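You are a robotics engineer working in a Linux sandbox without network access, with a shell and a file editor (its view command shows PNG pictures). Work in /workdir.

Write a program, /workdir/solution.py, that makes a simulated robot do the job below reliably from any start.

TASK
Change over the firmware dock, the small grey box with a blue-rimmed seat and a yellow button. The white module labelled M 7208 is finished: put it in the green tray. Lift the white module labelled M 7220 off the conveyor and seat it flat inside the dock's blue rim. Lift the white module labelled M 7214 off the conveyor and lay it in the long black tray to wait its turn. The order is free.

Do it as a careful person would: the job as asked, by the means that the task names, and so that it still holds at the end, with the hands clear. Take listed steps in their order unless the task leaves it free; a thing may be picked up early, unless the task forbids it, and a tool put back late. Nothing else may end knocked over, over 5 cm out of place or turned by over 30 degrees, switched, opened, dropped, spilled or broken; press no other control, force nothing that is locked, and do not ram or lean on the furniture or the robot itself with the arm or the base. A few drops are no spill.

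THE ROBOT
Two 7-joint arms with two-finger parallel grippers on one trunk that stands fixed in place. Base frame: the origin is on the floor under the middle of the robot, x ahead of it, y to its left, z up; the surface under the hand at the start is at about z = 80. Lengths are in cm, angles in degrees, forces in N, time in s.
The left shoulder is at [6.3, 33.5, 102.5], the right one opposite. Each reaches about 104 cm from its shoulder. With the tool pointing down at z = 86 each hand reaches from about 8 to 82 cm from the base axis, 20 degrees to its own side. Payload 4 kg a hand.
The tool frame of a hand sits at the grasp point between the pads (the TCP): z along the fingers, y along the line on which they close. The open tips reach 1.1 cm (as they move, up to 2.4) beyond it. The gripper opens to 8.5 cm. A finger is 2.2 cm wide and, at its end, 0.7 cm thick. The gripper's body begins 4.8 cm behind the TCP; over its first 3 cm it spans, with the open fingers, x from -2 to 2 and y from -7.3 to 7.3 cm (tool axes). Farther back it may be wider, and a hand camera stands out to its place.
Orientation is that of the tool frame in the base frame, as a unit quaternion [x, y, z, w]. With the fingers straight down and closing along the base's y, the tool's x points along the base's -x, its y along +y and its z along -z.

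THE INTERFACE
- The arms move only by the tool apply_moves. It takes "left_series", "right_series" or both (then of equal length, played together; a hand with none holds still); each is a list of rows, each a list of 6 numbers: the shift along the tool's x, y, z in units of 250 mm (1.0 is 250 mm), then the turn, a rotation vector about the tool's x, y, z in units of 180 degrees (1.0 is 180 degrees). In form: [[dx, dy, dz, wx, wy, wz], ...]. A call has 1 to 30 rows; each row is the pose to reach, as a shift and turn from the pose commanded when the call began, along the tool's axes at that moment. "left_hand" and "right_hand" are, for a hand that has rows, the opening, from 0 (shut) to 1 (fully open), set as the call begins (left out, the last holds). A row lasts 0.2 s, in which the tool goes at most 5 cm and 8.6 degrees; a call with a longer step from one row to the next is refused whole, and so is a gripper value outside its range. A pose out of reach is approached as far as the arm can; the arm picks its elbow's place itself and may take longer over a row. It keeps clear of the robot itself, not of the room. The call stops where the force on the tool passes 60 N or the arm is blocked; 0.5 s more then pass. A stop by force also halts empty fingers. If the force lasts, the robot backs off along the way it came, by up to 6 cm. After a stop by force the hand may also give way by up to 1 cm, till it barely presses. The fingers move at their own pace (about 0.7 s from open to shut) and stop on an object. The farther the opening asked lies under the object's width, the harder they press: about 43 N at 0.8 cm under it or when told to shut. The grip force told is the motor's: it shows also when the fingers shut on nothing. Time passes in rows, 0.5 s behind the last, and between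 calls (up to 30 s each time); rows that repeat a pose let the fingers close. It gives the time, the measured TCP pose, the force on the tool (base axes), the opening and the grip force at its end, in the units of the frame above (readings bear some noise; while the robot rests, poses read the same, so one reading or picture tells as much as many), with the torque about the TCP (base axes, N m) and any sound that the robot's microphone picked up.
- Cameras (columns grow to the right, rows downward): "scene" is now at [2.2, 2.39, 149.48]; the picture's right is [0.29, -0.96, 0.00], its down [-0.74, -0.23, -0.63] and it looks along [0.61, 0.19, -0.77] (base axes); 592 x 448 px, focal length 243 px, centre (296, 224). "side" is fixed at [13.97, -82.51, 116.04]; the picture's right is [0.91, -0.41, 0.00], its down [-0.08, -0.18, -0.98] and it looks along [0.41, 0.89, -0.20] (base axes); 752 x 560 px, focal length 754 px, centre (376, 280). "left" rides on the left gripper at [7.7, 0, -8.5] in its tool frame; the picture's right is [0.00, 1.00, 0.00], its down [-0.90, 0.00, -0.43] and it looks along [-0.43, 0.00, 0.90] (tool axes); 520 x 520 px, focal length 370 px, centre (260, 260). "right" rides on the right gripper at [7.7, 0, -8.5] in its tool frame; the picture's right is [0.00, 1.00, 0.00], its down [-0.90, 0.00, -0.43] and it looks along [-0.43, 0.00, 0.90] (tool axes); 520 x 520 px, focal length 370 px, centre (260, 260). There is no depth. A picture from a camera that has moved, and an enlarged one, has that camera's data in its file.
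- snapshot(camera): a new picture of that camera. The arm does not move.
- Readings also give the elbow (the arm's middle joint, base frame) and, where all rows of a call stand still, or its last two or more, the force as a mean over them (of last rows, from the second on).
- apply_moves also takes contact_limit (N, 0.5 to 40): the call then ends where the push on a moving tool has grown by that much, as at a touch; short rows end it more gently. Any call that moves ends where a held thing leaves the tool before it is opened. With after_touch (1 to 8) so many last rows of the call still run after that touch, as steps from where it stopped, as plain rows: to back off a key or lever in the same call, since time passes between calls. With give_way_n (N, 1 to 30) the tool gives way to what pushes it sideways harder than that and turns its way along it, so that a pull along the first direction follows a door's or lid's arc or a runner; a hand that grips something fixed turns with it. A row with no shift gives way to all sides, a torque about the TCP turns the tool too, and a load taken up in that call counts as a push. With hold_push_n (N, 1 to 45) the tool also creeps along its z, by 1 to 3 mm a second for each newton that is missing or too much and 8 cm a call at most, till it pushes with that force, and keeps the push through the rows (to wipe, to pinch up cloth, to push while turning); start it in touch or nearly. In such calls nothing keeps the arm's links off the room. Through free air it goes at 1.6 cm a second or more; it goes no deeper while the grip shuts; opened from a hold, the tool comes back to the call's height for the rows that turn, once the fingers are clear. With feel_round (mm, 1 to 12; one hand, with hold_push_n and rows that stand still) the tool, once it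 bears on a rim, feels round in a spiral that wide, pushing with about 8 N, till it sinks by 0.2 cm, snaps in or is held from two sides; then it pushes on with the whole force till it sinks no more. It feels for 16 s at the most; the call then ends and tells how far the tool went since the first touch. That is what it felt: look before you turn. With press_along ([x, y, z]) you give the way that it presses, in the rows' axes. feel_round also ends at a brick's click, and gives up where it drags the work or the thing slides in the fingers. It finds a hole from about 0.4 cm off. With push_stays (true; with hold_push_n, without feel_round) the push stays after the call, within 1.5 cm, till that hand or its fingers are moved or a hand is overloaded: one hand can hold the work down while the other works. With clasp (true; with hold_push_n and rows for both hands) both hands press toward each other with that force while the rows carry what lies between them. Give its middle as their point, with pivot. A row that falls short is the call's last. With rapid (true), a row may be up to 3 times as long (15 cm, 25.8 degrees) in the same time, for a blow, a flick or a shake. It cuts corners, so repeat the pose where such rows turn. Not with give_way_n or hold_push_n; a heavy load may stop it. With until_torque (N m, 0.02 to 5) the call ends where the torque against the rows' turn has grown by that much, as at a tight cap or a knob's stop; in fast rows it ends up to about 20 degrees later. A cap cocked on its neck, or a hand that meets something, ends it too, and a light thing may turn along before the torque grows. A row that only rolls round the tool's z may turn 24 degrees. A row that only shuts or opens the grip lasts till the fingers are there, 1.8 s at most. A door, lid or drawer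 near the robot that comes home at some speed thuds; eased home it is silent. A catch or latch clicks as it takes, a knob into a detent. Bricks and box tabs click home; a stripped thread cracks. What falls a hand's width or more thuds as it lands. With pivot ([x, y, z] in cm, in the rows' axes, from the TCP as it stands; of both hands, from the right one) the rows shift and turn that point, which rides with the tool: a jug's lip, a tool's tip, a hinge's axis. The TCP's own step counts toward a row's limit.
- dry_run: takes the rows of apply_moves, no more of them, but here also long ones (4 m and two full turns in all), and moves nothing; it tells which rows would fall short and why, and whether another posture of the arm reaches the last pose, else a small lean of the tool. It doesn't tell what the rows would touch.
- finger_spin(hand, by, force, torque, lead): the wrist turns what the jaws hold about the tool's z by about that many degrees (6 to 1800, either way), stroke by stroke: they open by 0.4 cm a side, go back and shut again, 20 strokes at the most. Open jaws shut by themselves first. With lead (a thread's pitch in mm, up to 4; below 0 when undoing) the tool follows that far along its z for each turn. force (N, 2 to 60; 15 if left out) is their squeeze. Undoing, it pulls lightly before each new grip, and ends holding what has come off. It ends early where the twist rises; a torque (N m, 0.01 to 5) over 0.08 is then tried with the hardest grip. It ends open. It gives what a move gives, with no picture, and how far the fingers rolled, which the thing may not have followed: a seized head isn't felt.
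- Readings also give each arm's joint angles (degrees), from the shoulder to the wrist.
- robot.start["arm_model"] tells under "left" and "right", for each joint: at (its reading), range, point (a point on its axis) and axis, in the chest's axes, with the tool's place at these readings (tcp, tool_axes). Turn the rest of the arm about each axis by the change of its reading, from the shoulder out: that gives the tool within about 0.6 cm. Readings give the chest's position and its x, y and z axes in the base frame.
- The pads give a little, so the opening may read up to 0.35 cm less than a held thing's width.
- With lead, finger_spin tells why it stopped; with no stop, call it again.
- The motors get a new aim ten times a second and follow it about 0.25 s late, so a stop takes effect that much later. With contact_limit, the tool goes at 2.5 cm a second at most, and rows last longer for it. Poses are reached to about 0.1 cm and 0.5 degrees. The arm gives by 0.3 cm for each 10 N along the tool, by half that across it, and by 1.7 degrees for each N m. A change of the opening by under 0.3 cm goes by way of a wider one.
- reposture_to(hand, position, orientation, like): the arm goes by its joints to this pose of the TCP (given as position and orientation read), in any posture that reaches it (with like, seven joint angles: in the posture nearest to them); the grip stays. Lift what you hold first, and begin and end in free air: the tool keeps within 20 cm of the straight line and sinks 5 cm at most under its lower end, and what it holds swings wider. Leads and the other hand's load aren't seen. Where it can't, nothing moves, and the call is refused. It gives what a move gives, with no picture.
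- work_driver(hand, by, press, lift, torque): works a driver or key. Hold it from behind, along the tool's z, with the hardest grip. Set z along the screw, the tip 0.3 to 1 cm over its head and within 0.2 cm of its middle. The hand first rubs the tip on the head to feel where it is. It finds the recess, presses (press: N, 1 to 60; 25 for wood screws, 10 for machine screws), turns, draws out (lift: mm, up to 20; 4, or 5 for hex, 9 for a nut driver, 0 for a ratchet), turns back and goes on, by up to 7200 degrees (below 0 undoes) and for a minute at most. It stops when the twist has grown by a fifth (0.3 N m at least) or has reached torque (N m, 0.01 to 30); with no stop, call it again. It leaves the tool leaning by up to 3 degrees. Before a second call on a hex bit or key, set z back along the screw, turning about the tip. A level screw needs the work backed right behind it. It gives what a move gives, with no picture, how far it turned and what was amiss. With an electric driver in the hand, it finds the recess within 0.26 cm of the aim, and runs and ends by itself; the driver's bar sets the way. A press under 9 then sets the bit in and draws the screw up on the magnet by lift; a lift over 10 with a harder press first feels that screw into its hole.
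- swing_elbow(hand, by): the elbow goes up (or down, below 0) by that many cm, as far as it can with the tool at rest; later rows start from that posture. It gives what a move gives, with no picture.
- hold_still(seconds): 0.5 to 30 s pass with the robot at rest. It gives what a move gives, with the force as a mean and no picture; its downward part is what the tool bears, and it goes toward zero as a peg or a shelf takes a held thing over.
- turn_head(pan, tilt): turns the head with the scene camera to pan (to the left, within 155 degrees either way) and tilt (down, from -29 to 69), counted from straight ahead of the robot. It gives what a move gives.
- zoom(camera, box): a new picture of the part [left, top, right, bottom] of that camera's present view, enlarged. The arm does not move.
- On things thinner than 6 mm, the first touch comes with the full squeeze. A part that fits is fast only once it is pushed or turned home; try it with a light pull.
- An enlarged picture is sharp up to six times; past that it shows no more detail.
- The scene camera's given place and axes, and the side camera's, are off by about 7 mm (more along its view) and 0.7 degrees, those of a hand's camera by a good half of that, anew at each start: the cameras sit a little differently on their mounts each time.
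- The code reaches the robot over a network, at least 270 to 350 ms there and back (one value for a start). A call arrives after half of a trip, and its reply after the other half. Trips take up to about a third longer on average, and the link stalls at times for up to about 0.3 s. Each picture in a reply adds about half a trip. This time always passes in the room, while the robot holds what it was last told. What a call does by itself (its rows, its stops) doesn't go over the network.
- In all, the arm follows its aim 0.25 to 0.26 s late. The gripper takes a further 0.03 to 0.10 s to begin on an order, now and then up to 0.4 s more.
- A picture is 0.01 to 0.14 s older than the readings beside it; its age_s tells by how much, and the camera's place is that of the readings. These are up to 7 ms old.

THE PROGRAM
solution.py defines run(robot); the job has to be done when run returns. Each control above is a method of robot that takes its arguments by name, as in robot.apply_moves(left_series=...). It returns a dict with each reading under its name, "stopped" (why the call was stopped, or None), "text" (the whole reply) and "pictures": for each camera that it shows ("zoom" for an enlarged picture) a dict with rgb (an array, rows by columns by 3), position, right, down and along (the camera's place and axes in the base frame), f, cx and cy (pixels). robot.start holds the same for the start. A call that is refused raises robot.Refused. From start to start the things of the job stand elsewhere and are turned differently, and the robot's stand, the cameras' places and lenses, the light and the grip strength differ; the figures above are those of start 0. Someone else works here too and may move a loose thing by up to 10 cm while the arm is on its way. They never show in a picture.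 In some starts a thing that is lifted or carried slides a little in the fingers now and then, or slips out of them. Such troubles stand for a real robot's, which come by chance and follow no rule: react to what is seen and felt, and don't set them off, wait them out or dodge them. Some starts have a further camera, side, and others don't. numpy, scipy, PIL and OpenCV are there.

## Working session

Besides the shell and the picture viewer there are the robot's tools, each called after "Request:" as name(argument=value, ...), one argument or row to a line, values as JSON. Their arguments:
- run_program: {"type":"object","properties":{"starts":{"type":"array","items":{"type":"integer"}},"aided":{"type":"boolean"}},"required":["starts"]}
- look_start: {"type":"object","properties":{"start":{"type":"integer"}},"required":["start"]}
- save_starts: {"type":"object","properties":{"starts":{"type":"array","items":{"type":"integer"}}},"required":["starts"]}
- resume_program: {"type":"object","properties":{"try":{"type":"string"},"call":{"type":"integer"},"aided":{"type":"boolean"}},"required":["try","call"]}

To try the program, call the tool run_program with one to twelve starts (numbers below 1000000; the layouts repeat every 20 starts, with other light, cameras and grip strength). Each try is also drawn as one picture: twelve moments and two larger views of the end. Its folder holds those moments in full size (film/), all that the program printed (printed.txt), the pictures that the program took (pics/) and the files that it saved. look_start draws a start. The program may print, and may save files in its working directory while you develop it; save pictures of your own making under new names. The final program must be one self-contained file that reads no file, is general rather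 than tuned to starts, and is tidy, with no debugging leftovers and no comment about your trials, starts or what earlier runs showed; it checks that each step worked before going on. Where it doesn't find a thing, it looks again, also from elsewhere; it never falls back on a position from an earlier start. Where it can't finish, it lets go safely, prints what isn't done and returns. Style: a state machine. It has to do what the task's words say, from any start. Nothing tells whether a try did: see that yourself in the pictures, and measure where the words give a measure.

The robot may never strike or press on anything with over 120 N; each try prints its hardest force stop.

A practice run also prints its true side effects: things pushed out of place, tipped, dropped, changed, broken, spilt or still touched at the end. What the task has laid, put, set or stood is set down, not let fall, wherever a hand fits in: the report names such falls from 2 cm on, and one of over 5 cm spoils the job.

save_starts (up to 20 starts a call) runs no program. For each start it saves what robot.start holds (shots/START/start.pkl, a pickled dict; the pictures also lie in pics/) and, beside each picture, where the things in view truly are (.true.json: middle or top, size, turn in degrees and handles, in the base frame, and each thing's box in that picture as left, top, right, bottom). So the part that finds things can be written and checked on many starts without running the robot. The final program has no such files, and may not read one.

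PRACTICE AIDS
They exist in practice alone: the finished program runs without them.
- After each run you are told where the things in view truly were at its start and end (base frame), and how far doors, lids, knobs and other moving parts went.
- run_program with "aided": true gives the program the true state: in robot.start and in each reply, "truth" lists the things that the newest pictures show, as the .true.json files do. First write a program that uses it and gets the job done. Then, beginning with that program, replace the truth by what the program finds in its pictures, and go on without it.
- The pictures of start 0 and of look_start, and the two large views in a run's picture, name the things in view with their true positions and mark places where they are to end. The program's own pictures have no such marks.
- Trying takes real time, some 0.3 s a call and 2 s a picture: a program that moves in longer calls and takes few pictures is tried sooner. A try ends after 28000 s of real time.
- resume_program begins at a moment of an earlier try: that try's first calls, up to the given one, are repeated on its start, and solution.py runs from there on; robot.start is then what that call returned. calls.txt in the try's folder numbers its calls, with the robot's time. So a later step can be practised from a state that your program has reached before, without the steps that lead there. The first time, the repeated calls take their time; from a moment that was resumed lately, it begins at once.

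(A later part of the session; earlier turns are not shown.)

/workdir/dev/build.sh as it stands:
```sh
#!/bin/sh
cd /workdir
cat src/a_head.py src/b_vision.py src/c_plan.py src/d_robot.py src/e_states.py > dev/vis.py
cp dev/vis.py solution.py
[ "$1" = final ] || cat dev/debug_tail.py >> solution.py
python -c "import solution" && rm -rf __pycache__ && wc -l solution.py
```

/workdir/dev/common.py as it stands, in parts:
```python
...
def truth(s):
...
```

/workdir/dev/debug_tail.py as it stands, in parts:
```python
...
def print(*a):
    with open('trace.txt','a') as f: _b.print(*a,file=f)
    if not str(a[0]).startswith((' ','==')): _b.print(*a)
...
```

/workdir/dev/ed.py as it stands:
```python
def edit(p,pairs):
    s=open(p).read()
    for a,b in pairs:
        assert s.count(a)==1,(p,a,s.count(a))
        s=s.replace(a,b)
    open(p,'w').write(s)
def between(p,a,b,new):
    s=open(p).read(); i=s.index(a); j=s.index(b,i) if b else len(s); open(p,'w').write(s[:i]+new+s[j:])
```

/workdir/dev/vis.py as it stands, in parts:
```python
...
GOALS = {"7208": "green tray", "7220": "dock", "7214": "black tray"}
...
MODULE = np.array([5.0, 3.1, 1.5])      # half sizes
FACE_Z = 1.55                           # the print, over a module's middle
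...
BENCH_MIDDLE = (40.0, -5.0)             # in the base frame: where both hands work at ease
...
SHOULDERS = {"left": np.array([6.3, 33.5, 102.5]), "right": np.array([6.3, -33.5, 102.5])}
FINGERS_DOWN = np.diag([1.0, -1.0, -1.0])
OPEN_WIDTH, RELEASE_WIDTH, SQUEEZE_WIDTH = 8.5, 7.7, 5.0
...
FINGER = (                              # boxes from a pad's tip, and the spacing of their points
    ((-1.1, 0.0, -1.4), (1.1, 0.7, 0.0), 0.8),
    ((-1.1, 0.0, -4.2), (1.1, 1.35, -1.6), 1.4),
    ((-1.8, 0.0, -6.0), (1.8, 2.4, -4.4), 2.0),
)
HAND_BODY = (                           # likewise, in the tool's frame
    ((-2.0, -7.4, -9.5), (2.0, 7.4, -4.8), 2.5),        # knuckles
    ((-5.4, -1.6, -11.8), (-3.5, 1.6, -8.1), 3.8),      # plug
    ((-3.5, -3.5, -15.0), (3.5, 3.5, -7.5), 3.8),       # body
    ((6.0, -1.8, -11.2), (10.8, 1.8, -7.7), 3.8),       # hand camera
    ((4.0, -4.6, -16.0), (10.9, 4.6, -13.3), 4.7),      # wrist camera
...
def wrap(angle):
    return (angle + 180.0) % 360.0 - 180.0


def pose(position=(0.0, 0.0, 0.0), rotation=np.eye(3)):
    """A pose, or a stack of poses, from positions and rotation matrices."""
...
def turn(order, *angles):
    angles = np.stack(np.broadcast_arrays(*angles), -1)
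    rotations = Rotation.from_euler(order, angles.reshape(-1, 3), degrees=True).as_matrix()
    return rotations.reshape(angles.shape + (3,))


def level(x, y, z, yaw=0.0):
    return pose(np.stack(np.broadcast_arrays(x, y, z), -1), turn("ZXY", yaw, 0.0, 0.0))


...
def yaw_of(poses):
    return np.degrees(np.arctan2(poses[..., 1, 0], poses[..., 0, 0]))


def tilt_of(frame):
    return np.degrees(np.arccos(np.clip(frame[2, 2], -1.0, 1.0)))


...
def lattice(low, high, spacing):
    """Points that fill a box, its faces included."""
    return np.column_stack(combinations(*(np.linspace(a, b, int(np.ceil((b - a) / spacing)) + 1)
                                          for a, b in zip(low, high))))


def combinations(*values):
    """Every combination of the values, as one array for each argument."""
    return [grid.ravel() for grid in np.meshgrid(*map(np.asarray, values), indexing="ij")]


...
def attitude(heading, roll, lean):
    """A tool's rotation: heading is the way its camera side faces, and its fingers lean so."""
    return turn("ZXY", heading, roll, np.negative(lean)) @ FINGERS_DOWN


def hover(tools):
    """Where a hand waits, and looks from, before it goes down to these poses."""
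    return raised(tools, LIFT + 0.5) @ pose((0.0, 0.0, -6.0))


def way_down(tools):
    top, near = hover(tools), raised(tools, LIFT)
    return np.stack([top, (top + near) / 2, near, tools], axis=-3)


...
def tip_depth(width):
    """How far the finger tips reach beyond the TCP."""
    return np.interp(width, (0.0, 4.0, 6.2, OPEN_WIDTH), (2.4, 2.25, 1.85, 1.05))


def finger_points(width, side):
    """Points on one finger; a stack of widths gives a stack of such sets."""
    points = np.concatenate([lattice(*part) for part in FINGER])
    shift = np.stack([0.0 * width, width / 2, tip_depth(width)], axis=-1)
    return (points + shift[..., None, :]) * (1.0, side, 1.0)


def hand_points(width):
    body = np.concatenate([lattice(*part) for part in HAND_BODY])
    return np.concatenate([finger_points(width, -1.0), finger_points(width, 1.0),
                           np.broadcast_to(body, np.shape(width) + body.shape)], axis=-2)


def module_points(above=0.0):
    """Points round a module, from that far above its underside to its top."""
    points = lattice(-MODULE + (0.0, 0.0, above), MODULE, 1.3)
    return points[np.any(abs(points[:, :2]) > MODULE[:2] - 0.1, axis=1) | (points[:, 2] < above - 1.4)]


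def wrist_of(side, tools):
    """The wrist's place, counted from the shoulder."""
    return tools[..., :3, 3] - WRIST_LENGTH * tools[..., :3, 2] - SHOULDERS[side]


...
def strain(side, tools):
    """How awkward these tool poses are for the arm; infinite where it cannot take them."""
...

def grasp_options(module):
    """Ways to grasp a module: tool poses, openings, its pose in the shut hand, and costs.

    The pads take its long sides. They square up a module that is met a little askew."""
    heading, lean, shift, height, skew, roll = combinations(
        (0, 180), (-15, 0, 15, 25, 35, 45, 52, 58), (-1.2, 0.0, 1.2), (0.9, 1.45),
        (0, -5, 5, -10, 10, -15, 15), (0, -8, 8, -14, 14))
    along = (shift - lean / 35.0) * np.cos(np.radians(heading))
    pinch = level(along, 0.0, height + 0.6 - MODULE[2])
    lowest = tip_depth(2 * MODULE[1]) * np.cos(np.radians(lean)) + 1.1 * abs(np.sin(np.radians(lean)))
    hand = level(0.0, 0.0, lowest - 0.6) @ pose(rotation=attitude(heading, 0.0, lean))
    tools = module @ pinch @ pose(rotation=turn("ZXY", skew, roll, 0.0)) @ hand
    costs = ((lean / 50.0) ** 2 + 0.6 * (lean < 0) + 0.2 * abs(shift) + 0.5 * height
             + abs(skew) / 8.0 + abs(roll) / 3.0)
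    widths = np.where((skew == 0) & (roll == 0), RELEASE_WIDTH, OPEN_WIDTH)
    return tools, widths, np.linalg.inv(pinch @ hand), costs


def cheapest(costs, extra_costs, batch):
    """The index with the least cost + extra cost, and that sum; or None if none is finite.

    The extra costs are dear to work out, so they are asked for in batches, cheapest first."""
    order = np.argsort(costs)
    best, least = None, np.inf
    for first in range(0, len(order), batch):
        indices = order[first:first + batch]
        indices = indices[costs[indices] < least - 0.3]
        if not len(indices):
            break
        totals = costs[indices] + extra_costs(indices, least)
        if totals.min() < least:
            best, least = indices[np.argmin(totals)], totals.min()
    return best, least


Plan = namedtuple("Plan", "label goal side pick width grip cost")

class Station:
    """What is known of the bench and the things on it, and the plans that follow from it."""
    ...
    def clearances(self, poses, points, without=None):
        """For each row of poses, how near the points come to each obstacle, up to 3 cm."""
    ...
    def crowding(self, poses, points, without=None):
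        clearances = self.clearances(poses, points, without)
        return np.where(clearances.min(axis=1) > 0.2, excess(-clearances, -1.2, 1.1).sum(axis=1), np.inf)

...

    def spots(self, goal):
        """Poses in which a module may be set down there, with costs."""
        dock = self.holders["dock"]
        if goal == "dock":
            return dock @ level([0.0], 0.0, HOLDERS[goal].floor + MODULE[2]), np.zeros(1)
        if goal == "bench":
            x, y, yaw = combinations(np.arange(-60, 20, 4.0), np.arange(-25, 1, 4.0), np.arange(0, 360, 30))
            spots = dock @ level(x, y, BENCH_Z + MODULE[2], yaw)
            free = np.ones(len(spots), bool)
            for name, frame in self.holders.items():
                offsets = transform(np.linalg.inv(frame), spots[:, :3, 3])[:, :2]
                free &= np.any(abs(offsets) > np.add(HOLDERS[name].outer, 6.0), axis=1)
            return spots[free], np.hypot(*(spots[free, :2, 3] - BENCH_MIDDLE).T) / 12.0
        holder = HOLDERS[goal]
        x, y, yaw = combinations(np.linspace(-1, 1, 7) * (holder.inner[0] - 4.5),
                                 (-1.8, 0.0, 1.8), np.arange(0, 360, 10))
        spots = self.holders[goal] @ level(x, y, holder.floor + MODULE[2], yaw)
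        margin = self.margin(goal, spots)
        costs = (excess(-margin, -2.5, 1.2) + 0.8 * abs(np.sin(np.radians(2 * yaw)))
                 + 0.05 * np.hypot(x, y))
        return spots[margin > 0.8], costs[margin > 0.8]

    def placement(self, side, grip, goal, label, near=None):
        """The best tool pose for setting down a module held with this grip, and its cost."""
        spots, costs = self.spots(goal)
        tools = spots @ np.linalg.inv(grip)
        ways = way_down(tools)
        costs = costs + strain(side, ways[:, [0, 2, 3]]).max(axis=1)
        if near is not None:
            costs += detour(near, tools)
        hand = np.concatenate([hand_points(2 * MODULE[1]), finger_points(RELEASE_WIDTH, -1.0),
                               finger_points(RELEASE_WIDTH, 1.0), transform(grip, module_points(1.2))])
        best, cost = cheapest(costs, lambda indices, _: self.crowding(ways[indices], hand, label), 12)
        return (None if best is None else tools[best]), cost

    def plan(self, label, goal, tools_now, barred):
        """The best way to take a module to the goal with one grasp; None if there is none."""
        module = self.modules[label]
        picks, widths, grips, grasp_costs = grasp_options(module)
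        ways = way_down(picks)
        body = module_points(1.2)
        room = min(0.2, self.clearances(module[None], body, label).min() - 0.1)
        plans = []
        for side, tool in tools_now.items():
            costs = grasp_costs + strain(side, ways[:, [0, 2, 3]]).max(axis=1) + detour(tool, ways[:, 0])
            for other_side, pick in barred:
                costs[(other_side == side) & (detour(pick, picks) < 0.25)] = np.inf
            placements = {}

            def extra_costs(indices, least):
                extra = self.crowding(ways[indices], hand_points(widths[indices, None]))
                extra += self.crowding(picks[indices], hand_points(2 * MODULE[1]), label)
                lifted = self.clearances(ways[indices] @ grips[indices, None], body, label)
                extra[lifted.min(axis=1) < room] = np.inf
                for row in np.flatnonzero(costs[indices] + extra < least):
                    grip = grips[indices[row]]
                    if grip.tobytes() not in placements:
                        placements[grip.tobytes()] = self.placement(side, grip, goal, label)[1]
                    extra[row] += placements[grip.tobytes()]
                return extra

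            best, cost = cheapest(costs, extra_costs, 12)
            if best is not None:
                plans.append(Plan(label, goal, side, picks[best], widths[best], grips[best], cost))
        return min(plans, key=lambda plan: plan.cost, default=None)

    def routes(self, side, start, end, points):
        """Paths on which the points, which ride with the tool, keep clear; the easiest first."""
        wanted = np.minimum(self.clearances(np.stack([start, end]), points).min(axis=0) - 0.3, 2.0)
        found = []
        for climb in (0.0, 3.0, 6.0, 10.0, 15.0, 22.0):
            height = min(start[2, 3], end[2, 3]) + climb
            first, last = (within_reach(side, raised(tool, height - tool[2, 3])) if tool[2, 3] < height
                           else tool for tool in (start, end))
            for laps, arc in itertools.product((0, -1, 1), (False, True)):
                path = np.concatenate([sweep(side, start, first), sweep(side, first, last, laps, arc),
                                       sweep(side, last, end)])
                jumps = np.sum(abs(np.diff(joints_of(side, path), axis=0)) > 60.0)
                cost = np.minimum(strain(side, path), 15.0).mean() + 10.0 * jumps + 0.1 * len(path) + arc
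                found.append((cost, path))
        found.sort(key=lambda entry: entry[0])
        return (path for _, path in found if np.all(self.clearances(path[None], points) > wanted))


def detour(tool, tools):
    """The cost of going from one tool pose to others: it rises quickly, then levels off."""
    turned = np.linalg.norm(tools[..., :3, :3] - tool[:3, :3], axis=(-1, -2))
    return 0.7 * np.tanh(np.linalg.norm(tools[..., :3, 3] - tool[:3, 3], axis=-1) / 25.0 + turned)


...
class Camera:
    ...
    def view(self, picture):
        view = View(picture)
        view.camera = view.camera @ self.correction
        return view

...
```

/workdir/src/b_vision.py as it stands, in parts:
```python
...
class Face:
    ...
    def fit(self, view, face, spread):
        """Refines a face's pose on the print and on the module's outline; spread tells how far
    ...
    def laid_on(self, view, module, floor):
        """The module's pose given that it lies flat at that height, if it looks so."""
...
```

```bash
cd /workdir; time python dev/t_plan.py 2>&1 | cut -c1-200
```

```text
[ 33.9   5.    0.   72.    0.  103.  146.1] [ 37.2   8.5   0.   73.2  -0.   98.3 142.8] [-61.2   1.6   0.   91.4  -0.   87.    0.2] 293 106
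0 7208 green tray [ 55.  -25.5] -90 right cost 4.6 pick [90.  0. 25.] skew 0 d 50 [-31.1  54.4 116.8] place 1.6 [28.7 40.7 84. ] d 65 [-0.6 41.1  1.3] 4.1s
0 a dock [89.9 -3. ] -4 left cost 4.9 pick [-4.  0. 52.] skew 0 d 68 [ 43.2  31.5 -56.1] place 1.9 [ 55. -24.  86.] d 59 [-75.   42.4 112.3] 0.8s
0 b dock [74.5 18. ] -11 left cost 4.2 pick [-11.   0.  25.] skew 0 d 59 [ 1.4 41.  -3.1] place 2.1 [ 55.  -24.8  86.1] d 67 [-21.7  57.   56.5] 1.2s
0 a black tray [89.9 -3. ] -4 left cost 4.7 pick [-4.  0. 52.] skew 0 d 68 [ 43.2  31.5 -56.1] place 1.8 [ 40.1 -11.1  83.9] d 65 [-41.6  92.1 134.3] 2.0s
0 b black tray [74.5 18. ] -11 left cost 2.1 pick [-11.   0.  15.] skew 0 d 65 [ 0.6 61.1 -2.3] place 0.3 [ 42.3 -11.4  83.9] d 63 [-12.1  74.2 133.3] 1.3s
1 7208 green tray [ 55.  -25.5] -90 right cost 2.9 pick [-90.   0.  -0.] skew 0 d 51 [  0.   51.1 -99.3] place 0.3 [39.1 11.2 83.7] d 57 [ -0.   55.5 -68.7] 1.3s
1 a dock [71.1  3. ] 98 right cost 6.2 pick [93.  0. 45.] skew -5 d 69 [-46.5  74.6  93.8] place 2.4 [ 55.  -24.2  86. ] d 58 [  37.1   81.1 -138.8] 2.9s
1 b dock [91.  20.8] -157 right cost 12.4 pick [23. 14. 58.] skew 0 d 72 [  3.8  20.9 -20.8] place 2.7 [ 55.  -28.4  85.9] d 53 [-52.9  77.4 145.3] 1.2s
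1 a black tray [71.1  3. ] 98 left cost 3.0 pick [-82.   0.  35.] skew 0 d 65 [-36.7  65.2  84.7] place 0.6 [ 34.  -15.2  84. ] d 64 [-29.   83.5 132. ] 1.8s
1 b black tray [91.  20.8] -157 left cost 3.8 pick [23.  0. 45.] skew 0 d 67 [ 42.1  45.6 -65.3] place 0.9 [ 32.3 -15.   83.9] d 65 [-35.3  89.7 135.1] 0.9s
2 7208 green tray [ 60.  -20.5] -90 left cost 3.9 pick [-90.   0.  25.] skew 0 d 68 [-22.9  60.5  62.2] place 0.6 [42.3 47.7 84. ] d 40 [  37.1   43.6 -129.6] 5.5s
2 a dock [96.1 14.6] 139 NONE 1.2 bench: ('left', np.float64(4.1), array([-41.,   0.,  58.]))
2 b dock [75.3  3.9] 75 right cost 6.3 pick [75.  0. 45.] skew 0 d 67 [-47.5  56.7  82.4] place 2.3 [ 60.  -20.4  86. ] d 64 [  36.3   89.6 -132.9] 1.7s
2 a black tray [96.1 14.6] 139 left cost 4.1 pick [-41.   0.  58.] skew 0 d 69 [-60.7  39.2  78.5] place 0.9 [53.3 14.7 83.2] d 55 [  53.    77.4 -145.2] 0.8s
2 b black tray [75.3  3.9] 75 right cost 4.5 pick [75.  0. 35.] skew 0 d 70 [-32.2  65.   66.9] place 0.3 [54.2 16.4 84. ] d 53 [-47.8  17.2  65.2] 0.5s
3 7208 green tray [ 60.  -40.5] -90 right cost 3.5 pick [-90.   0.  25.] skew 0 d 55 [  29.    59.9 -113.5] place 0.6 [34.4 30.2 84. ] d 65 [-27.5  59.4  82.9] 3.6s
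3 a dock [76.6 -0.5] -156 right cost 3.9 pick [24.  0. 25.] skew 0 d 67 [ 0.7 52.6 -1.7] place 2.0 [ 60.  -41.2  86.1] d 59 [-24.9  69.2 122.5] 2.5s
3 b dock [92.8 -0.3] 135 NONE 1.1 bench: ('left', np.float64(4.1), array([-45.,   0.,  58.]))
3 a black tray [76.6 -0.5] -156 right cost 2.7 pick [24.  0. 25.] skew 0 d 67 [ 0.7 51.8 -1.7] place 1.0 [ 36.9 -34.1  83.4] d 35 [-33.2  43.6 144.3] 0.7s
3 b black tray [92.8 -0.3] 135 left cost 4.5 pick [-45.  -0.  52.] skew 0 d 70 [-43.7  38.   58.6] place 0.8 [ 37.4 -33.9  83.9] d 55 [-91.7  34.1 124. ] 0.4s
4 7208 green tray [ 55.  -25.5] -90 right cost 3.1 pick [90.  0. 15.] skew 0 d 51 [-19.4  51.  103.1] place 0.4 [31.9 20.9 83.9] d 60 [-17.3  60.7  97.5] 2.6s
4 a dock [86.5 -1. ] -167 right cost 4.7 pick [13.  0. 45.] skew 0 d 65 [ 20.1  26.  -27. ] place 2.3 [ 55.  -26.8  86. ] d 51 [-47.3  66.7 137. ] 2.6s
4 b dock [79.9 10.8] 154 right cost 7.8 pick [-16.   0.  58.] skew 10 d 71 [ 60.4  61.3 -87.7] place 2.7 [ 55.  -27.2  85.9] d 53 [-53.8  76.5 145.4] 3.3s
4 a black tray [86.5 -1. ] -167 right cost 3.6 pick [13.  0. 35.] skew 0 d 69 [  9.5  45.2 -16.4] place 1.0 [38.8 -7.5 83.4] d 38 [-59.7  41.6 140.2] 2.0s
4 b black tray [79.9 10.8] 154 left cost 1.8 pick [-26.   0.  25.] skew 0 d 66 [-5.8 51.5 13.4] place 0.1 [38.3 -4.6 83.4] d 41 [-50.2  24.7  94.3] 1.2s
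5 7208 green tray [ 55.  -25.5] -90 right cost 4.4 pick [90.  0. 35.] skew 0 d 51 [-40.3  59.9 128.1] place 1.0 [28.8 36.9 84. ] d 69 [-37.1  69.3  92.1] 3.7s
5 a dock [82.2 20. ] -74 left cost 5.6 pick [-69.   0.  45.] skew 5 d 69 [-46.2  71.8  88.4] place 1.9 [ 55.  -24.2  86. ] d 61 [-59.6  41.3  95.9] 0.5s
5 b dock [81.3  3.2] -143 right cost 4.3 pick [37.  0. 35.] skew 0 d 67 [-11.8  42.7  20.3] place 2.1 [ 55.  -26.5  86.1] d 51 [-40.3  59.9 128.1] 1.8s
5 a black tray [82.2 20. ] -74 left cost 4.0 pick [-69.   0.  45.] skew 5 d 69 [-46.2  71.8  88.4] place 0.3 [ 43.1 -10.8  83.9] d 47 [-72.3  45.2 132.2] 0.4s
5 b black tray [81.3  3.2] -143 right cost 3.1 pick [37.  0. 35.] skew 0 d 67 [-12.   42.   20.6] place 1.0 [ 43.4 -10.   83.4] d 37 [-66.4  37.9 137.7] 1.4s
6 7208 green tray [ 55.  -25.5] -90 right cost 3.5 pick [90.  0. 25.] skew 0 d 50 [-31.1  54.4 116.8] place 0.6 [27.7 19.9 84. ] d 52 [-35.6  41.9  92.8] 2.8s
6 a dock [80.2 -4.5] -7 right cost 4.8 pick [-7.  0. 35.] skew 0 d 67 [ 26.6  48.6 -49. ] place 2.2 [ 55.  -25.7  86.1] d 56 [  32.3   71.8 -133.8] 1.3s
6 b dock [82.9  6.2] 152 right cost 7.7 pick [-18.   0.  58.] skew 10 d 70 [ 60.9  59.1 -87.7] place 2.7 [ 55.  -27.2  85.9] d 53 [-53.8  76.5 145.4] 3.3s
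6 a black tray [80.2 -4.5] -7 left cost 3.8 pick [-7.  0. 35.] skew 0 d 69 [ 18.9  49.3 -33.9] place 0.6 [33.2 -9.4 84. ] d 62 [-24.6  83.9 142.2] 1.6s
6 b black tray [82.9  6.2] 152 left cost 2.6 pick [-28.   0.  35.] skew 0 d 65 [-10.3  37.1  17.2] place 0.7 [34.4 -9.3 83.4] d 62 [-24.2  84.9 142.5] 1.7s
7 7208 green tray [ 55.  -25.5] -90 right cost 3.7 pick [90.  0. 15.] skew 0 d 51 [-19.4  51.  103.1] place 1.0 [31.7 32.6 83.9] d 64 [-6.5 52.2 23.6] 3.4s
7 a dock [69.7 -1.6] -78 left cost 8.5 pick [-78.  -8.  35.] skew 0 d 68 [-36.7  70.2  71.1] place 1.9 [ 55.  -25.7  86.1] d 65 [-37.   46.5  71.3] 5.5s
7 b dock [82.7  5.9] 173 right cost 5.3 pick [-7.  0. 52.] skew 0 d 67 [ 55.5  44.4 -79.5] place 2.5 [ 55. -27.  86.] d 52 [-51.1  71.9 141.9] 3.2s
7 a black tray [69.7 -1.6] -78 left cost 6.6 pick [-78.  -8.  35.] skew 0 d 68 [-36.7  70.2  71.1] place 0.0 [50.1  2.  84. ] d 45 [-62.8  36.  118.8] 4.2s
7 b black tray [82.7  5.9] 173 left cost 2.0 pick [-7.  0. 35.] skew 0 d 65 [ 15.2  38.8 -25.7] place 0.2 [50.   3.2 83.4] d 44 [-63.8  36.1 121.5] 1.5s
8 7208 green tray [ 60.  -25.5] -90 left cost 4.9 pick [-90.   0.  35.] skew 0 d 68 [-34.8  53.6  69.9] place 1.5 [36.9 51.1 84. ] d 45 [  28.5   63.1 -151.6] 6.7s
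8 a dock [80.3  8.6] -94 right cost 7.2 pick [76.  0. 58.] skew -10 d 70 [-61.9  59.4  90.4] place 2.4 [ 60.  -27.2  85.9] d 57 [-53.9  79.6 138.9] 0.6s
8 b dock [85.6 20.9] -16 left cost 5.4 pick [-16.   0.  35.] skew 0 d 64 [-8.9 35.8 14.7] place 2.1 [ 60.  -24.5  86.1] d 68 [-34.8  53.6  69.9] 0.7s
8 a black tray [80.3  8.6] -94 left cost 7.3 pick [-79.  -0.  52.] skew 15 d 70 [-53.5  74.4  93.1] place 1.8 [36.6 -2.4 83.9] d 62 [-32.2  94.8 147.7] 1.7s
8 b black tray [85.6 20.9] -16 left cost 3.9 pick [-16.   0.  35.] skew 0 d 65 [-8.4 37.7 13.9] place 0.7 [48.  -2.1 84. ] d 44 [  66.5   32.7 -117.2] 0.5s
9 7208 green tray [ 55.  -25.5] -90 right cost 3.2 pick [90.  0. 15.] skew 0 d 51 [-19.4  51.  103.1] place 0.5 [40.3 21.  83.9] d 61 [-15.8  52.8  65.8] 2.5s
9 a dock [87.3 -2.9] 79 right cost 8.3 pick [64.  0. 52.] skew -15 d 71 [-50.9  59.5  76.7] place 2.5 [ 55. -24.  86.] d 59 [  40.4   86.8 -141.2] 0.3s
9 b dock [80.9 16.1] -124 right cost 5.3 pick [56.  0. 52.] skew 0 d 67 [-48.7  32.6  64.1] place 2.5 [ 55. -27.  86.] d 52 [-51.1  71.9 141.9] 1.3s
9 a black tray [87.3 -2.9] 79 right cost 7.3 pick [64. -0. 58.] skew -15 d 70 [-61.5  56.3  87.6] place 1.7 [ 36.  -13.8  83.8] d 44 [-46.8  71.5 161.9] 0.7s
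9 b black tray [80.9 16.1] -124 right cost 4.2 pick [56.  0. 52.] skew 0 d 67 [-49.5  32.2  65. ] place 1.6 [ 35.9 -13.7  83.3] d 43 [-46.2  66.  159.6] 1.9s
10 7208 green tray [ 55.  -25.5] -90 right cost 4.6 pick [90.  0. 35.] skew 0 d 51 [-40.3  59.9 128.1] place 1.2 [30.7 45.1 84. ] d 65 [-17.1  31.4  27.5] 4.4s
10 a dock [77.1 15.9] 100 right cost 11.0 pick [85. -8. 52.] skew -15 d 71 [-51.9  59.7  88.2] place 2.5 [ 55. -24.  86.] d 59 [  40.4   86.8 -141.2] 2.9s
10 b dock [91.9  9.9] -44 left cost 4.8 pick [-44.   0.  52.] skew 0 d 68 [-51.1  39.8  70.3] place 1.9 [ 55. -24.  86.] d 59 [-75.   42.4 112.3] 0.5s
10 a black tray [77.1 15.9] 100 left cost 4.3 pick [-75.   0.  35.] skew 5 d 68 [-35.9  71.3  85.5] place 1.3 [52.3 11.3 83.4] d 37 [  99.2   22.4 -135.3] 1.6s
10 b black tray [91.9  9.9] -44 left cost 4.9 pick [-44.   0.  52.] skew 0 d 68 [-51.7  39.4  71.1] place 2.2 [49.9 10.3 83.3] d 62 [  36.1   91.8 -144. ] 1.3s
11 7208 green tray [ 55.  -25.5] -90 right cost 3.8 pick [90.  0. 25.] skew 0 d 50 [-31.1  54.4 116.8] place 0.9 [33.2 36.8 84. ] d 67 [-22.7  53.5  58.5] 3.6s
11 a dock [70.9  1.7] -114 right cost 4.2 pick [66.  0. 25.] skew 0 d 66 [-20.3  59.7  52.8] place 1.9 [ 55.  -26.2  86.1] d 50 [-31.1  54.4 116.8] 1.6s
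11 b dock [83.7  2.8] 38 right cost 4.8 pick [38.  0. 45.] skew 0 d 64 [-28.1  27.   38. ] place 2.4 [ 55.  -24.2  86. ] d 58 [  37.1   81.1 -138.8] 1.1s
11 a black tray [70.9  1.7] -114 right cost 2.8 pick [66.  0. 25.] skew 0 d 67 [-19.7  60.9  51.4] place 0.4 [44.4 -0.2 84. ] d 44 [ 44.2  31.7 -97.2] 1.6s
11 b black tray [83.7  2.8] 38 right cost 3.4 pick [38.  0. 35.] skew 0 d 69 [-12.8  47.2  22.4] place 0.9 [46.1 -0.4 83.4] d 42 [  69.4   33.3 -124.7] 1.6s
12 7208 green tray [ 60.  -40.5] -90 right cost 3.6 pick [-90.   0.  15.] skew 0 d 55 [  18.    56.7 -101.7] place 0.9 [38.6 28.7 83.9] d 63 [ 0.2 49.1 -0.8] 3.1s
12 a dock [ 80.4 -13.9] 65 right cost 4.6 pick [65.  0. 35.] skew 0 d 68 [-34.2  65.1  73.8] place 2.0 [ 60.  -39.5  86.1] d 56 [  38.2   64.9 -123.4] 0.8s
12 b dock [86.5 -0.8] 25 right cost 4.6 pick [25.  0. 45.] skew 0 d 65 [-6.8 23.7  8.9] place 2.2 [ 60.  -39.2  86. ] d 56 [  45.7   71.2 -131.3] 0.9s
12 a black tray [ 80.4 -13.9] 65 right cost 3.1 pick [65.  0. 35.] skew 0 d 68 [-34.4  64.5  74.3] place 0.8 [ 52.8 -14.3  83.4] d 38 [  84.9   27.3 -131.4] 0.9s
12 b black tray [86.5 -0.8] 25 right cost 3.4 pick [25.  0. 35.] skew 0 d 69 [-3.  43.9  5.2] place 0.8 [ 51.6 -14.   83.4] d 37 [  85.3   27.9 -133.4] 1.8s
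13 7208 green tray [ 55.  -25.5] -90 right cost 3.9 pick [90.  0. 25.] skew 0 d 50 [-31.1  54.4 116.8] place 1.0 [34.7 36.  84. ] d 63 [-11.4  39.2  24.5] 3.8s
13 a dock [83.3 10.7] -59 left cost 4.3 pick [-59.   0.  45.] skew 0 d 66 [-47.1  53.5  79.5] place 1.9 [ 55.  -24.2  86. ] d 61 [-59.6  41.3  95.9] 0.8s
13 b dock [81.3 -1.5] 177 right cost 4.4 pick [-3.  0. 35.] skew 0 d 67 [ 24.8  48.8 -45.2] place 2.1 [ 55.  -26.5  86.1] d 51 [-40.3  59.9 128.1] 3.4s
13 a black tray [83.3 10.7] -59 left cost 4.0 pick [-59.   0.  35.] skew 0 d 70 [-31.3  62.3  63.5] place 1.3 [53.9  0.6 83.4] d 43 [  81.2   21.3 -113.8] 2.1s
13 b black tray [81.3 -1.5] 177 right cost 2.7 pick [-3.  0. 35.] skew 0 d 67 [ 25.1  48.2 -45.7] place 0.6 [51.2  2.4 83.4] d 53 [  47.3   50.9 -116.5] 2.4s
14 7208 green tray [ 50.  -30.5] -90 right cost 3.3 pick [90.  0. 15.] skew 0 d 46 [-20.2  48.1 111.1] place 0.6 [29.1 25.  83.9] d 64 [-16.1  68.1 101.9] 2.9s
14 a dock [69.2 -9.7] 177 right cost 7.6 pick [-3. -8. 25.] skew 0 d 59 [ 25.9  51.1 -45.9] place 2.0 [ 50.  -32.4  86.1] d 47 [-30.2  54.  125.8] 5.2s
14 b dock [74.7  2.1] 103 right cost 8.0 pick [88.  0. 52.] skew -15 d 69 [-54.1  73.3  95.4] place 2.7 [ 50. -29.  86.] d 52 [  42.2   78.4 -147.3] 3.0s
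14 a black tray [69.2 -9.7] 177 left cost 6.1 pick [-3. -8. 25.] skew 0 d 64 [ 11.   48.7 -42.7] place 0.6 [41.9  4.8 84. ] d 40 [  48.3   31.2 -107.6] 2.3s
14 b black tray [74.7  2.1] 103 left cost 3.3 pick [-77.   0.  35.] skew 0 d 67 [-35.2  64.7  77.6] place 1.1 [42.8  5.  83.4] d 38 [  71.1   35.  -134.8] 2.2s
15 7208 green tray [ 55.  -25.5] -90 left cost 4.2 pick [-90.   0.  25.] skew 0 d 67 [-21.7  57.   56.5] place 1.1 [32.6 48.3 84. ] d 36 [  30.4   45.9 -145.3] 6.5s
15 a dock [74.2 18.7] -131 right cost 4.7 pick [49.  0. 45.] skew 0 d 64 [-25.6  26.1  34.5] place 2.3 [ 55.  -26.8  86. ] d 51 [-47.3  66.7 137. ] 4.7s
15 b dock [88.7  0.5] -67 left cost 6.6 pick [-57.   0.  52.] skew 10 d 70 [-49.8  49.8  71.5] place 1.9 [ 55. -24.  86.] d 59 [-75.   42.4 112.3] 0.4s
15 a black tray [74.2 18.7] -131 left cost 3.3 pick [49.  0. 15.] skew 0 d 69 [ 14.2  78.1 -70. ] place 0.4 [52.1 10.2 83.4] d 45 [-2.2 24.6  5.5] 2.9s
15 b black tray [88.7  0.5] -67 left cost 6.3 pick [-62.   0.  58.] skew 5 d 70 [-60.6  53.1  84.1] place 2.2 [54.4  6.9 83.2] d 61 [  50.9   83.7 -138.5] 1.1s
16 7208 green tray [ 55.  -30.5] -90 right cost 3.9 pick [90.  0. 15.] skew 0 d 51 [-18.8  52.8 108.3] place 1.1 [34.5 34.3 83.9] d 66 [ 1.9 55.2 -7. ] 3.9s
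16 a dock [77.3 -4.3] 114 right cost 11.8 pick [-51.  14.  25.] skew 15 d 70 [ 25.   68.2 -92.4] place 1.9 [ 55.  -31.2  86.1] d 51 [-29.3  57.4 120.6] 2.4s
16 b dock [85.   9.1] -52 left cost 4.3 pick [-52.   0.  45.] skew 0 d 66 [-45.3  46.2  71.8] place 1.9 [ 55.  -29.2  86. ] d 64 [-54.7  41.6  86.7] 0.5s
16 a black tray [77.3 -4.3] 114 left cost 2.4 pick [-66.   0.  35.] skew 0 d 69 [-30.3  57.5  59.7] place 0.1 [45.5 -8.8 83.4] d 52 [-50.1  47.1 115. ] 0.9s
16 b black tray [85.   9.1] -52 left cost 2.6 pick [-52.   0.  45.] skew 0 d 66 [-45.8  45.7  72.4] place 0.3 [45.6 -8.6 83.4] d 51 [-62.7  52.2 130.3] 0.8s
17 7208 green tray [ 55.  -25.5] -90 right cost 4.5 pick [90.  0. 25.] skew 0 d 50 [-31.1  54.4 116.8] place 1.6 [36.4 37.9 84. ] d 66 [ 14.   45.6 -31.9] 4.4s
17 a dock [85.4 -4.1] 1 left cost 4.6 pick [ 1.  0. 52.] skew 0 d 66 [ 53.9  35.5 -72.7] place 1.9 [ 55. -24.  86.] d 59 [-75.   42.4 112.3] 1.2s
17 b dock [71.9 19.6] 120 NONE 4.6 bench: ('left', np.float64(3.1), array([-60.,   0.,  15.]))
17 a black tray [85.4 -4.1] 1 right cost 3.1 pick [ 1.  0. 35.] skew 0 d 69 [ 18.7  48.6 -33.3] place 0.7 [50.4  1.6 83.4] d 43 [  79.5   24.  -117.1] 2.4s
17 b black tray [71.9 19.6] 120 left cost 2.1 pick [-60.   0.  15.] skew 0 d 66 [-12.9  68.2  56.9] place 0.1 [49.1  1.  83.4] d 51 [ 20.4  40.9 -76.6] 0.3s
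18 7208 green tray [ 50.  -30.5] -90 right cost 4.7 pick [90.  0. 25.] skew 0 d 46 [-30.8  53.2 124.9] place 1.7 [21.6 41.7 84. ] d 65 [-11.5  42.5  25.5] 6.1s
18 a dock [70.6 -5.8] 172 right cost 3.9 pick [-8.  0. 25.] skew 0 d 62 [ 19.7  50.9 -48.4] place 2.0 [ 50.  -31.2  86.1] d 46 [-30.8  53.2 124.9] 3.5s
18 b dock [72.9 14.1] 12 left cost 4.0 pick [12.  0. 25.] skew 0 d 61 [ 18.8  48.4 -44.9] place 2.1 [ 50.  -29.8  86.1] d 68 [-19.8  55.1  49.9] 1.6s
18 a black tray [70.6 -5.8] 172 right cost 2.0 pick [-8.  0. 15.] skew 0 d 66 [  9.4  65.7 -38.3] place 0.3 [33.  -7.7 83.4] d 35 [-31.   28.3  98.1] 1.1s
18 b black tray [72.9 14.1] 12 left cost 2.0 pick [12.  0. 15.] skew 0 d 65 [  8.7  64.5 -34.8] place 0.1 [32.8 -6.9 83.9] d 42 [-14.6  24.8  36.8] 1.3s
19 7208 green tray [ 50.  -30.5] -90 right cost 3.9 pick [90.  0. 15.] skew 0 d 46 [-20.2  48.1 111.1] place 1.2 [22.  21.3 83.9] d 51 [-14.1  36.   44. ] 3.9s
19 a dock [80.2  4.4] 141 right cost 8.5 pick [-24.   0.  52.] skew 15 d 71 [ 52.7  66.8 -84.1] place 2.8 [ 50. -32.  86.] d 49 [-46.9  72.9 147.8] 3.1s
19 b dock [66.6 -7.6] 52 right cost 3.6 pick [52.  0. 15.] skew 0 d 62 [-9.4 59.1 36.7] place 1.9 [ 50.  -30.1  86. ] d 47 [  18.8   51.  -117.3] 1.9s
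19 a black tray [80.2  4.4] 141 left cost 2.3 pick [-39.   0.  25.] skew 0 d 68 [-10.7  56.6  25.5] place 0.1 [42.4  8.7 83.4] d 38 [-52.8  28.8 112.2] 1.5s
19 b black tray [66.6 -7.6] 52 right cost 1.6 pick [52.  0. 15.] skew 0 d 62 [-9.5 58.3 36.9] place 0.1 [42.6  6.4 83.4] d 50 [-19.9  38.8  70.2] 0.8s
real	3m44.143s
user	3m43.181s
sys	0m0.509s
```

```bash
cd /workdir; grep -l "left the tool" runs/*/trace.txt; grep -B6 -A12 "left the tool" runs/006_start50/trace.txt | cut -c1-300 | head -80
```

```text
runs/006_start50/trace.txt
   [48] apply_moves t=123.5 left n=4 [77.01 16.78 96.56] [-75.2   0.3  35.1] w=8.52 F=[-0.3, 0.7, 0.9] j=[-10  60 -35  39  -3  72  71] e=124 
   [49] apply_moves t=125.9 left n=8 [77.03 16.85 93.04] [-75.3  -0.3  34.9] w=8.52 F=[-0.4, -0.2, 0.2] j=[-11  62 -34  42  -3  69  73] e=123 
   [50] snapshot t=125.9 left 
      face fit (77.13 15.79 93.01 yaw 99.9 tilt 1.8) match 0.93 
   find_again (77.13 15.84 91.46 yaw 99.9 tilt 1.8) expected (77.20 15.75 91.50 yaw 99.8 tilt 0.0) 0.3s
   [51] apply_moves t=128.3 left n=1 [76.99 16.81 93.07] [-75.3  -0.3  34.9] w=6.38 F=[-1.0, 0.2, 1.0] j=[-11  62 -34  42  -3  69  72] e=123 
   [52] apply_moves t=130.5 left n=8 [76.56 18.81 99.55] [-75.3  -0.3  34.9] w=5.05 F=[-0.5, 1.0, -0.2] j=[-11  59 -34  35  -4  78  71] e=124 stopped in row 8 (left hand): the held thing left the tool; the commanded pose is now the measured one
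Setback: the module has slipped out of the fingers
== recover 7220 bench
   [53] hold_still t=131.9 
   [54] apply_moves t=133.4 left n=1 [76.57 18.75 99.63] [-75.3  -0.3  34.9] w=8.49 F=[0.6, -0.1, -0.2] j=[-11  59 -34  35  -4  78  71] e=124 
== search 7220 bench
   [55] dry_run t=133.4 every row is in reach
   [56] apply_moves t=136.4 left n=7 [ 69.66  31.43 112.8 ] [-75.    8.6  39.6] w=8.49 F=[-0.4, -0.5, 0.2] j=[-32  44 -42  49 -10  79  82] e=133 
   [57] snapshot t=136.4 left 
      face fit (77.46 15.49 92.72 yaw 104.3 tilt 3.9) match 0.95 
      face fit (77.35 15.68 93.07 yaw 104.6 tilt 0.1) match 0.94 flat
      face fit (77.41 15.57 92.88 yaw 104.2 tilt 3.4) match 0.95 
      face fit (92.23 9.54 93.10 yaw -44.0 tilt 0.4) match 0.94 
--
   [62] apply_moves t=154.2 left n=4 [77.17 16.85 97.14] [-70.5  -6.   36. ] w=8.49 F=[-0.2, 1.7, 0.1] j=[-10  62 -33  33  -6  78  65] e=122 
   [63] apply_moves t=156.5 left n=7 [77.05 16.76 93.65] [-69.9  -6.1  36. ] w=8.49 F=[-1.2, 0.2, -0.5] j=[-11  63 -33  39  -6  72  66] e=122 
   [64] snapshot t=156.5 left 
      face fit (77.23 15.82 93.03 yaw 104.8 tilt 1.6) match 0.96 
   find_again (77.25 15.85 91.48 yaw 104.8 tilt 1.6) expected (77.15 15.72 91.60 yaw 104.8 tilt 6.1) 0.2s
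   [65] apply_moves t=158.8 left n=1 [77.05 16.75 93.64] [-69.9  -6.1  36. ] w=6.46 F=[-0.3, 0.7, 0.0] j=[-11  63 -33  39  -6  72  66] e=122 
   [66] apply_moves t=161.7 left n=8 [ 76.33  20.21 102.53] [-69.9  -6.   35.9] w=5.04 F=[0.4, -0.5, 0.8] j=[-11  60 -33  28  -6  86  64] e=124 stopped in row 8 (left hand): the held thing left the tool; the commanded pose is now the measured one
Setback: the module has slipped out of the fingers
== recover 7220 bench
   [67] hold_still t=163.1 
   [68] apply_moves t=164.6 left n=1 [ 76.33  20.2  102.5 ] [-69.9  -6.   35.9] w=8.51 F=[0.5, 0.6, -0.1] j=[-11  60 -33  28  -6  86  64] e=124 
== search 7220 bench
   [69] dry_run t=164.6 every row is in reach
   [70] apply_moves t=167.1 left n=6 [ 70.21  33.49 112.76] [-70.2   2.5  41. ] w=8.51 F=[0.2, 0.1, -0.3] j=[-32  46 -39  42 -12  85  77] e=132 
   [71] snapshot t=167.1 left 
      face fit (77.40 16.80 92.45 yaw 104.1 tilt 4.1) match 0.95 
      face fit (77.25 17.12 93.07 yaw 104.3 tilt 0.1) match 0.94 flat
      face fit (77.37 16.84 92.56 yaw 104.2 tilt 3.8) match 0.95 
      face fit (92.29 9.47 93.03 yaw -44.0 tilt 0.5) match 0.94 
```

```bash
cd /workdir; cat dev/ed.py; cat > /tmp/e1.py <<'EOF'
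import sys; sys.path.insert(0,'/workdir/dev')
from ed import *
# ---- vision
between('src/b_vision.py','    def laid_on(self, view, module, floor):',None,'''    def laid_on(self, view, module, floor):
        """The module's pose given that it lies flat at that height, unless the view shows otherwise."""
        eye, face = view.camera[:3, 3], (module @ self.TOP)[:3, 3]
        doubt = max(np.linalg.norm(face - eye) - 22.0, 0.0)
        if module[2, 3] - MODULE[2] - floor > 0.55 + 0.07 * doubt or tilt_of(module) > 4.5 + 0.3 * doubt:
            return module
        stretch = (floor + MODULE[2] + FACE_Z - eye[2]) / (face[2] - eye[2])
        guess = level(*(eye + stretch * (face - eye)), yaw_of(module))
        fitted, match = self.fit(view, guess, self.FLAT)
        face = fitted if match > 0.72 else guess
        return level(*face[:2, 3], floor + MODULE[2], yaw_of(face))
''')
EOF
python /tmp/e1.py; tail -15 src/b_vision.py
```

```text
def edit(p,pairs):
    s=open(p).read()
    for a,b in pairs:
        assert s.count(a)==1,(p,a,s.count(a))
        s=s.replace(a,b)
    open(p,'w').write(s)
def between(p,a,b,new):
    s=open(p).read(); i=s.index(a); j=s.index(b,i) if b else len(s); open(p,'w').write(s[:i]+new+s[j:])
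            if match > 0.75 and all(gap(module, other)[0] > 5.5 for other in modules):
                modules.append(module)
        return modules

    def laid_on(self, view, module, floor):
        """The module's pose given that it lies flat at that height, unless the view shows otherwise."""
        eye, face = view.camera[:3, 3], (module @ self.TOP)[:3, 3]
        doubt = max(np.linalg.norm(face - eye) - 22.0, 0.0)
        if module[2, 3] - MODULE[2] - floor > 0.55 + 0.07 * doubt or tilt_of(module) > 4.5 + 0.3 * doubt:
            return module
        stretch = (floor + MODULE[2] + FACE_Z - eye[2]) / (face[2] - eye[2])
        guess = level(*(eye + stretch * (face - eye)), yaw_of(module))
        fitted, match = self.fit(view, guess, self.FLAT)
        face = fitted if match > 0.72 else guess
        return level(*face[:2, 3], floor + MODULE[2], yaw_of(face))
```

```bash
cd /workdir; cat > /tmp/e2.py <<'EOF'
import sys; sys.path.insert(0,'/workdir/dev')
from ed import *
P='src/c_plan.py'
between(P,'def grasp_options(module):','def cheapest(','''def grasp_options(askew):
    """Ways to grasp a module by its long sides: the tool's poses in the module's frame, the
    module's poses in the shut hand, and costs.

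    Pads that meet it askew get to more places, but hold it only well enough to slide it."""
    varied = (((-3.0, -1.5, 0.0, 1.5, 3.0), (0.0,), (0, -7, 7, -14, 14, -20, 20), (0, -8, 8, -14, 14))
              if askew else ((-1.2, 0.0, 1.2), (0.0, -0.4, 0.4), (0,), (0,)))
    heading, lean, height, shift, offset, skew, roll = combinations(
        (0, 180), (-15, 0, 15, 25, 35, 45, 52, 58), (0.9, 1.45), *varied)
    along = (shift - lean / 35.0) * np.cos(np.radians(heading))
    lowest = tip_depth(2 * MODULE[1]) * np.cos(np.radians(lean)) + 1.1 * abs(np.sin(np.radians(lean)))
    hand = (pose(level(along, 0.0, height + 0.6 - MODULE[2])[:, :3, 3], turn("ZXY", skew, roll, 0.0))
            @ level(0.0, 0.0, lowest - 0.6) @ pose(rotation=attitude(heading, 0.0, lean)))
    costs = ((lean / 50.0) ** 2 + 0.6 * (lean < 0) + 0.2 * abs(shift) + 0.5 * height
             + 1.5 * abs(offset) + abs(skew) / 12.0 + abs(roll) / 6.0)
    return level(0.0, offset, 0.0) @ hand, np.linalg.inv(hand), costs


''')
edit(P,[('Plan = namedtuple("Plan", "label goal side pick width grip cost")','Plan = namedtuple("Plan", "goal side pick place width grip cost")')])
between(P,'    def spots(self, goal):','        dock = self.holders["dock"]\n        if goal == "dock":','''    def slides(self, label):
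        """Poses to which a module may be slid so that it is easy to grasp squarely, with costs."""
        module, body = self.modules[label], module_points(1.2)
        x, y, yaw = combinations(np.arange(-9, 10, 3.0), np.arange(-9, 10, 3.0), np.arange(-60, 61, 15))
        ways = (pose(module[:3, 3]) @ level(*(np.outer(part, np.linspace(0.2, 1.0, 5))
                                              for part in (x, y, 0 * x, yaw)))
                @ pose(rotation=module[:3, :3]))
        spots = ways[:, -1]
        room = min(0.5, self.clearances(module[None], body, label).min() - 0.1)
        free = ((self.clearances(ways, body, label).min(axis=1) > room)
                & (self.clearances(spots, body * (1.1, 1.7, 1.0), label).min(axis=1) > 0.5))
        heading, lean = combinations((0, 180), (0, 25, 45))
        tools = hover(spots[:, None] @ pose(rotation=attitude(heading, 0.0, lean)))
        ease = np.min([strain(side, tools) + (lean / 50.0) ** 2 for side in SHOULDERS], axis=(0, 2))
        costs = (2.0 * ease + np.hypot(x, y) / 15.0 + abs(yaw) / 90.0
                 + (np.hypot(*(spots[:, :2, 3] - BENCH_MIDDLE).T)) / 50.0)
        return spots[free], costs[free]

    def spots(self, goal, label):
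        """Poses in which a module may be left there, with costs."""
        if goal == "aside":
            return self.slides(label)
''')
between(P,'    def placement(self, side, grip, goal, label, near=None):','        tools = spots @ np.linalg.inv(grip)','''    def placement(self, side, grip, spots, costs, label, near=None):
        """The best tool pose for leaving a module, held with this grip, at one of the spots; its cost."""
''')
between(P,'    def plan(self, label, goal, tools_now, barred):','    def routes(','''    def plan(self, label, goal, tools_now, barred):
        """The best way to take a module to the goal with one grasp; None if there is none."""
        module, spots = self.modules[label], self.spots(goal, label)
        picks, grips, grasp_costs = grasp_options(askew=goal == "aside")
        picks, width = module @ picks, OPEN_WIDTH if goal == "aside" else RELEASE_WIDTH
        ways = way_down(picks)
        body = module_points(1.2)
        room = min(0.2, self.clearances(module[None], body, label).min() - 0.1)
        plans = []
        for side, tool in tools_now.items():
            costs = grasp_costs + strain(side, ways[:, [0, 2, 3]]).max(axis=1) + detour(tool, ways[:, 0])
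            for other_side, pick in barred:
                costs[(other_side == side) & (detour(pick, picks) < 0.25)] = np.inf
            placements = {}

            def extra_costs(indices, least):
                extra = self.crowding(ways[indices], hand_points(width))
                extra += self.crowding(picks[indices], hand_points(2 * MODULE[1]), label)
                lifted = self.clearances(ways[indices] @ grips[indices, None], body, label)
                extra[lifted.min(axis=1) < room] = np.inf
                for row in np.flatnonzero(costs[indices] + extra < least):
                    grip = grips[indices[row]]
                    if grip.tobytes() not in placements:
                        placements[grip.tobytes()] = self.placement(side, grip, *spots, label)
                    extra[row] += placements[grip.tobytes()][1]
                return extra

            best, cost = cheapest(costs, extra_costs, 12)
            if best is not None:
                place, _ = placements[grips[best].tobytes()]
                plans.append(Plan(goal, side, picks[best], place, width, grips[best], cost))
        return min(plans, key=lambda plan: plan.cost, default=None)

    def best_plan(self, label, tools_now, barred):
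        """A module's trip to its goal; or, where that is much easier, a first step toward it."""
        best, least = None, np.inf
        for goal, penalty in ((GOALS[label], 0.0), ("bench", 3.5), ("aside", 4.0)):
            plan = self.plan(label, goal, tools_now, barred) if least > penalty + 3.0 else None
            if plan is not None and plan.cost + penalty < least:
                best, least = plan, plan.cost + penalty
        return best

''')
edit(P,[('''    """Points on one finger; a stack of widths gives a stack of such sets."""
    points = np.concatenate([lattice(*part) for part in FINGER])
    shift = np.stack([0.0 * width, width / 2, tip_depth(width)], axis=-1)
    return (points + shift[..., None, :]) * (1.0, side, 1.0)
''','''    points = np.concatenate([lattice(*part) for part in FINGER])
    return (points + (0.0, width / 2, tip_depth(width))) * (1.0, side, 1.0)
'''),('''    body = np.concatenate([lattice(*part) for part in HAND_BODY])
    return np.concatenate([finger_points(width, -1.0), finger_points(width, 1.0),
                           np.broadcast_to(body, np.shape(width) + body.shape)], axis=-2)
''','''    return np.concatenate([finger_points(width, -1.0), finger_points(width, 1.0),
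                           *(lattice(*part) for part in HAND_BODY)])
''')])
EOF
python /tmp/e2.py; dev/build.sh
cat > dev/t_plan.py <<'EOF'
import sys,time; sys.path.insert(0,'dev')
import common as C
from vis import *
np.set_printoptions(precision=1,suppress=True,linewidth=200)
def station(s):
    st=Station(); belt=[]
    for o in C.truth(s):
        n=o['name']; c=o.get('top') or o['centre']
        if n=='firmware dock seat': st.holders['dock']=level(c[0],c[1],0,o['yaw'])
        if n=='green pass tray': st.holders['green tray']=level(c[0],c[1],0,o['yaw'])
        if n=='black parts tray': st.holders['black tray']=level(c[0],c[1],0,o['yaw'])
        if n=='radio module':
            if c[2]<86: st.modules['7208']=level(*c,o['yaw'])
            else: belt.append(level(*c,o['yaw']))
    return st,belt
def ang(T):
    a=Rotation.from_matrix(T[:3,:3]@FINGERS_DOWN).as_euler('ZXY',degrees=True); return np.array([a[0],a[1],-a[2]])
PARK={s:pose((22,m*62,112),attitude(m*61,0,0)) for s,m in(('left',1),('right',-1))}
def chain(st,label):
    """Plays the plans through, returns a short text."""
    out=[]; keep=st.modules[label]
    for k in range(4):
        t=time.time(); p=st.best_plan(label,PARK,[]); t=time.time()-t; m=st.modules[label]
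        if p is None: out.append('NONE %.0fs'%t); break
        rel=np.linalg.inv(m)@p.pick; a=ang(rel); new=p.place@p.grip
        s=f"{p.goal[:5]}:{p.side[0]} c{p.cost:.1f} l{a[2]:.0f} d{np.linalg.norm(wrist_of(p.side,p.pick)):.0f}"
        if p.goal=='aside': s+=f" k{(a[0]+90)%180-90:.0f} r{a[1]:.0f} by {(new-m)[:2,3]} {wrap(yaw_of(new)-yaw_of(m)):.0f}"
        elif abs(rel[1,3])>0.1: s+=' off'
        out.append(s+' %.0fs'%t)
        st.modules[label]=new
        if p.goal==GOALS[label]: break
    else: out.append('LOOP')
    st.modules[label]=keep
    return ' > '.join(out)
if __name__=='__main__':
  for s in map(int,sys.argv[1:]) if sys.argv[1:] else range(20):
    st,belt=station(s); del st.modules['7208']
    for k in (0,1):
        st.modules['7220'],st.modules['7214']=belt[k],belt[1-k]
        m=belt[k]
        print(s,m[:2,3],round(float(yaw_of(m))),chain(st,'7220'),flush=True)
        print(s,m[:2,3],round(float(yaw_of(m))),'     ',end=' '); st.modules['7220'],st.modules['7214']=belt[1-k],belt[k]; print(chain(st,'7214'),flush=True)
EOF
(python dev/t_plan.py 0 1 2 3 4 5 6 7 8 9 > /tmp/p1.txt 2>&1 &  python dev/t_plan.py 10 11 12 13 14 15 16 17 18 19 > /tmp/p2.txt 2>&1; wait); cat /tmp/p1.txt /tmp/p2.txt | grep -E "aside|NONE|LOOP|off|Error|line| c([6-9]|1[0-9])\." ; cat /tmp/p1.txt /tmp/p2.txt | grep -c bench
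```

```text
1621 solution.py
1 [71.1  3. ] 98 dock:r c6.5 l52 d70 2s
2 [75.3  3.9] 75 dock:r c6.3 l45 d67 0s
5 [82.2 20. ] -74 dock:l c6.8 l52 d71 1s
7 [69.7 -1.6] -78 NONE 13s
7 [69.7 -1.6] -78       NONE 12s
8 [80.3  8.6] -94 aside:r c7.4 l58 d71 k-7 r0 by [0. 0.] -30 14s > dock:r c4.6 l45 d66 0s
8 [80.3  8.6] -94       aside:r c7.4 l58 d71 k-7 r0 by [0. 0.] -30 13s > black:r c3.9 l35 d70 1s
9 [87.3 -2.9] 79 aside:r c8.6 l58 d68 k-20 r0 by [0. 3.] -60 3s > dock:r c4.8 l45 d66 0s
9 [87.3 -2.9] 79       aside:r c8.6 l58 d68 k-20 r0 by [0. 3.] -60 4s > black:r c3.6 l45 d66 1s
14 [69.2 -9.7] 177 dock:r c5.7 l15 d62 off 1s
14 [69.2 -9.7] 177       black:r c4.1 l15 d62 off 1s
15 [88.7  0.5] -67 bench:l c6.5 l58 d71 off 10s > dock:r c3.5 l-0 d45 2s
15 [88.7  0.5] -67       black:l c7.6 l58 d71 off 9s
11
```

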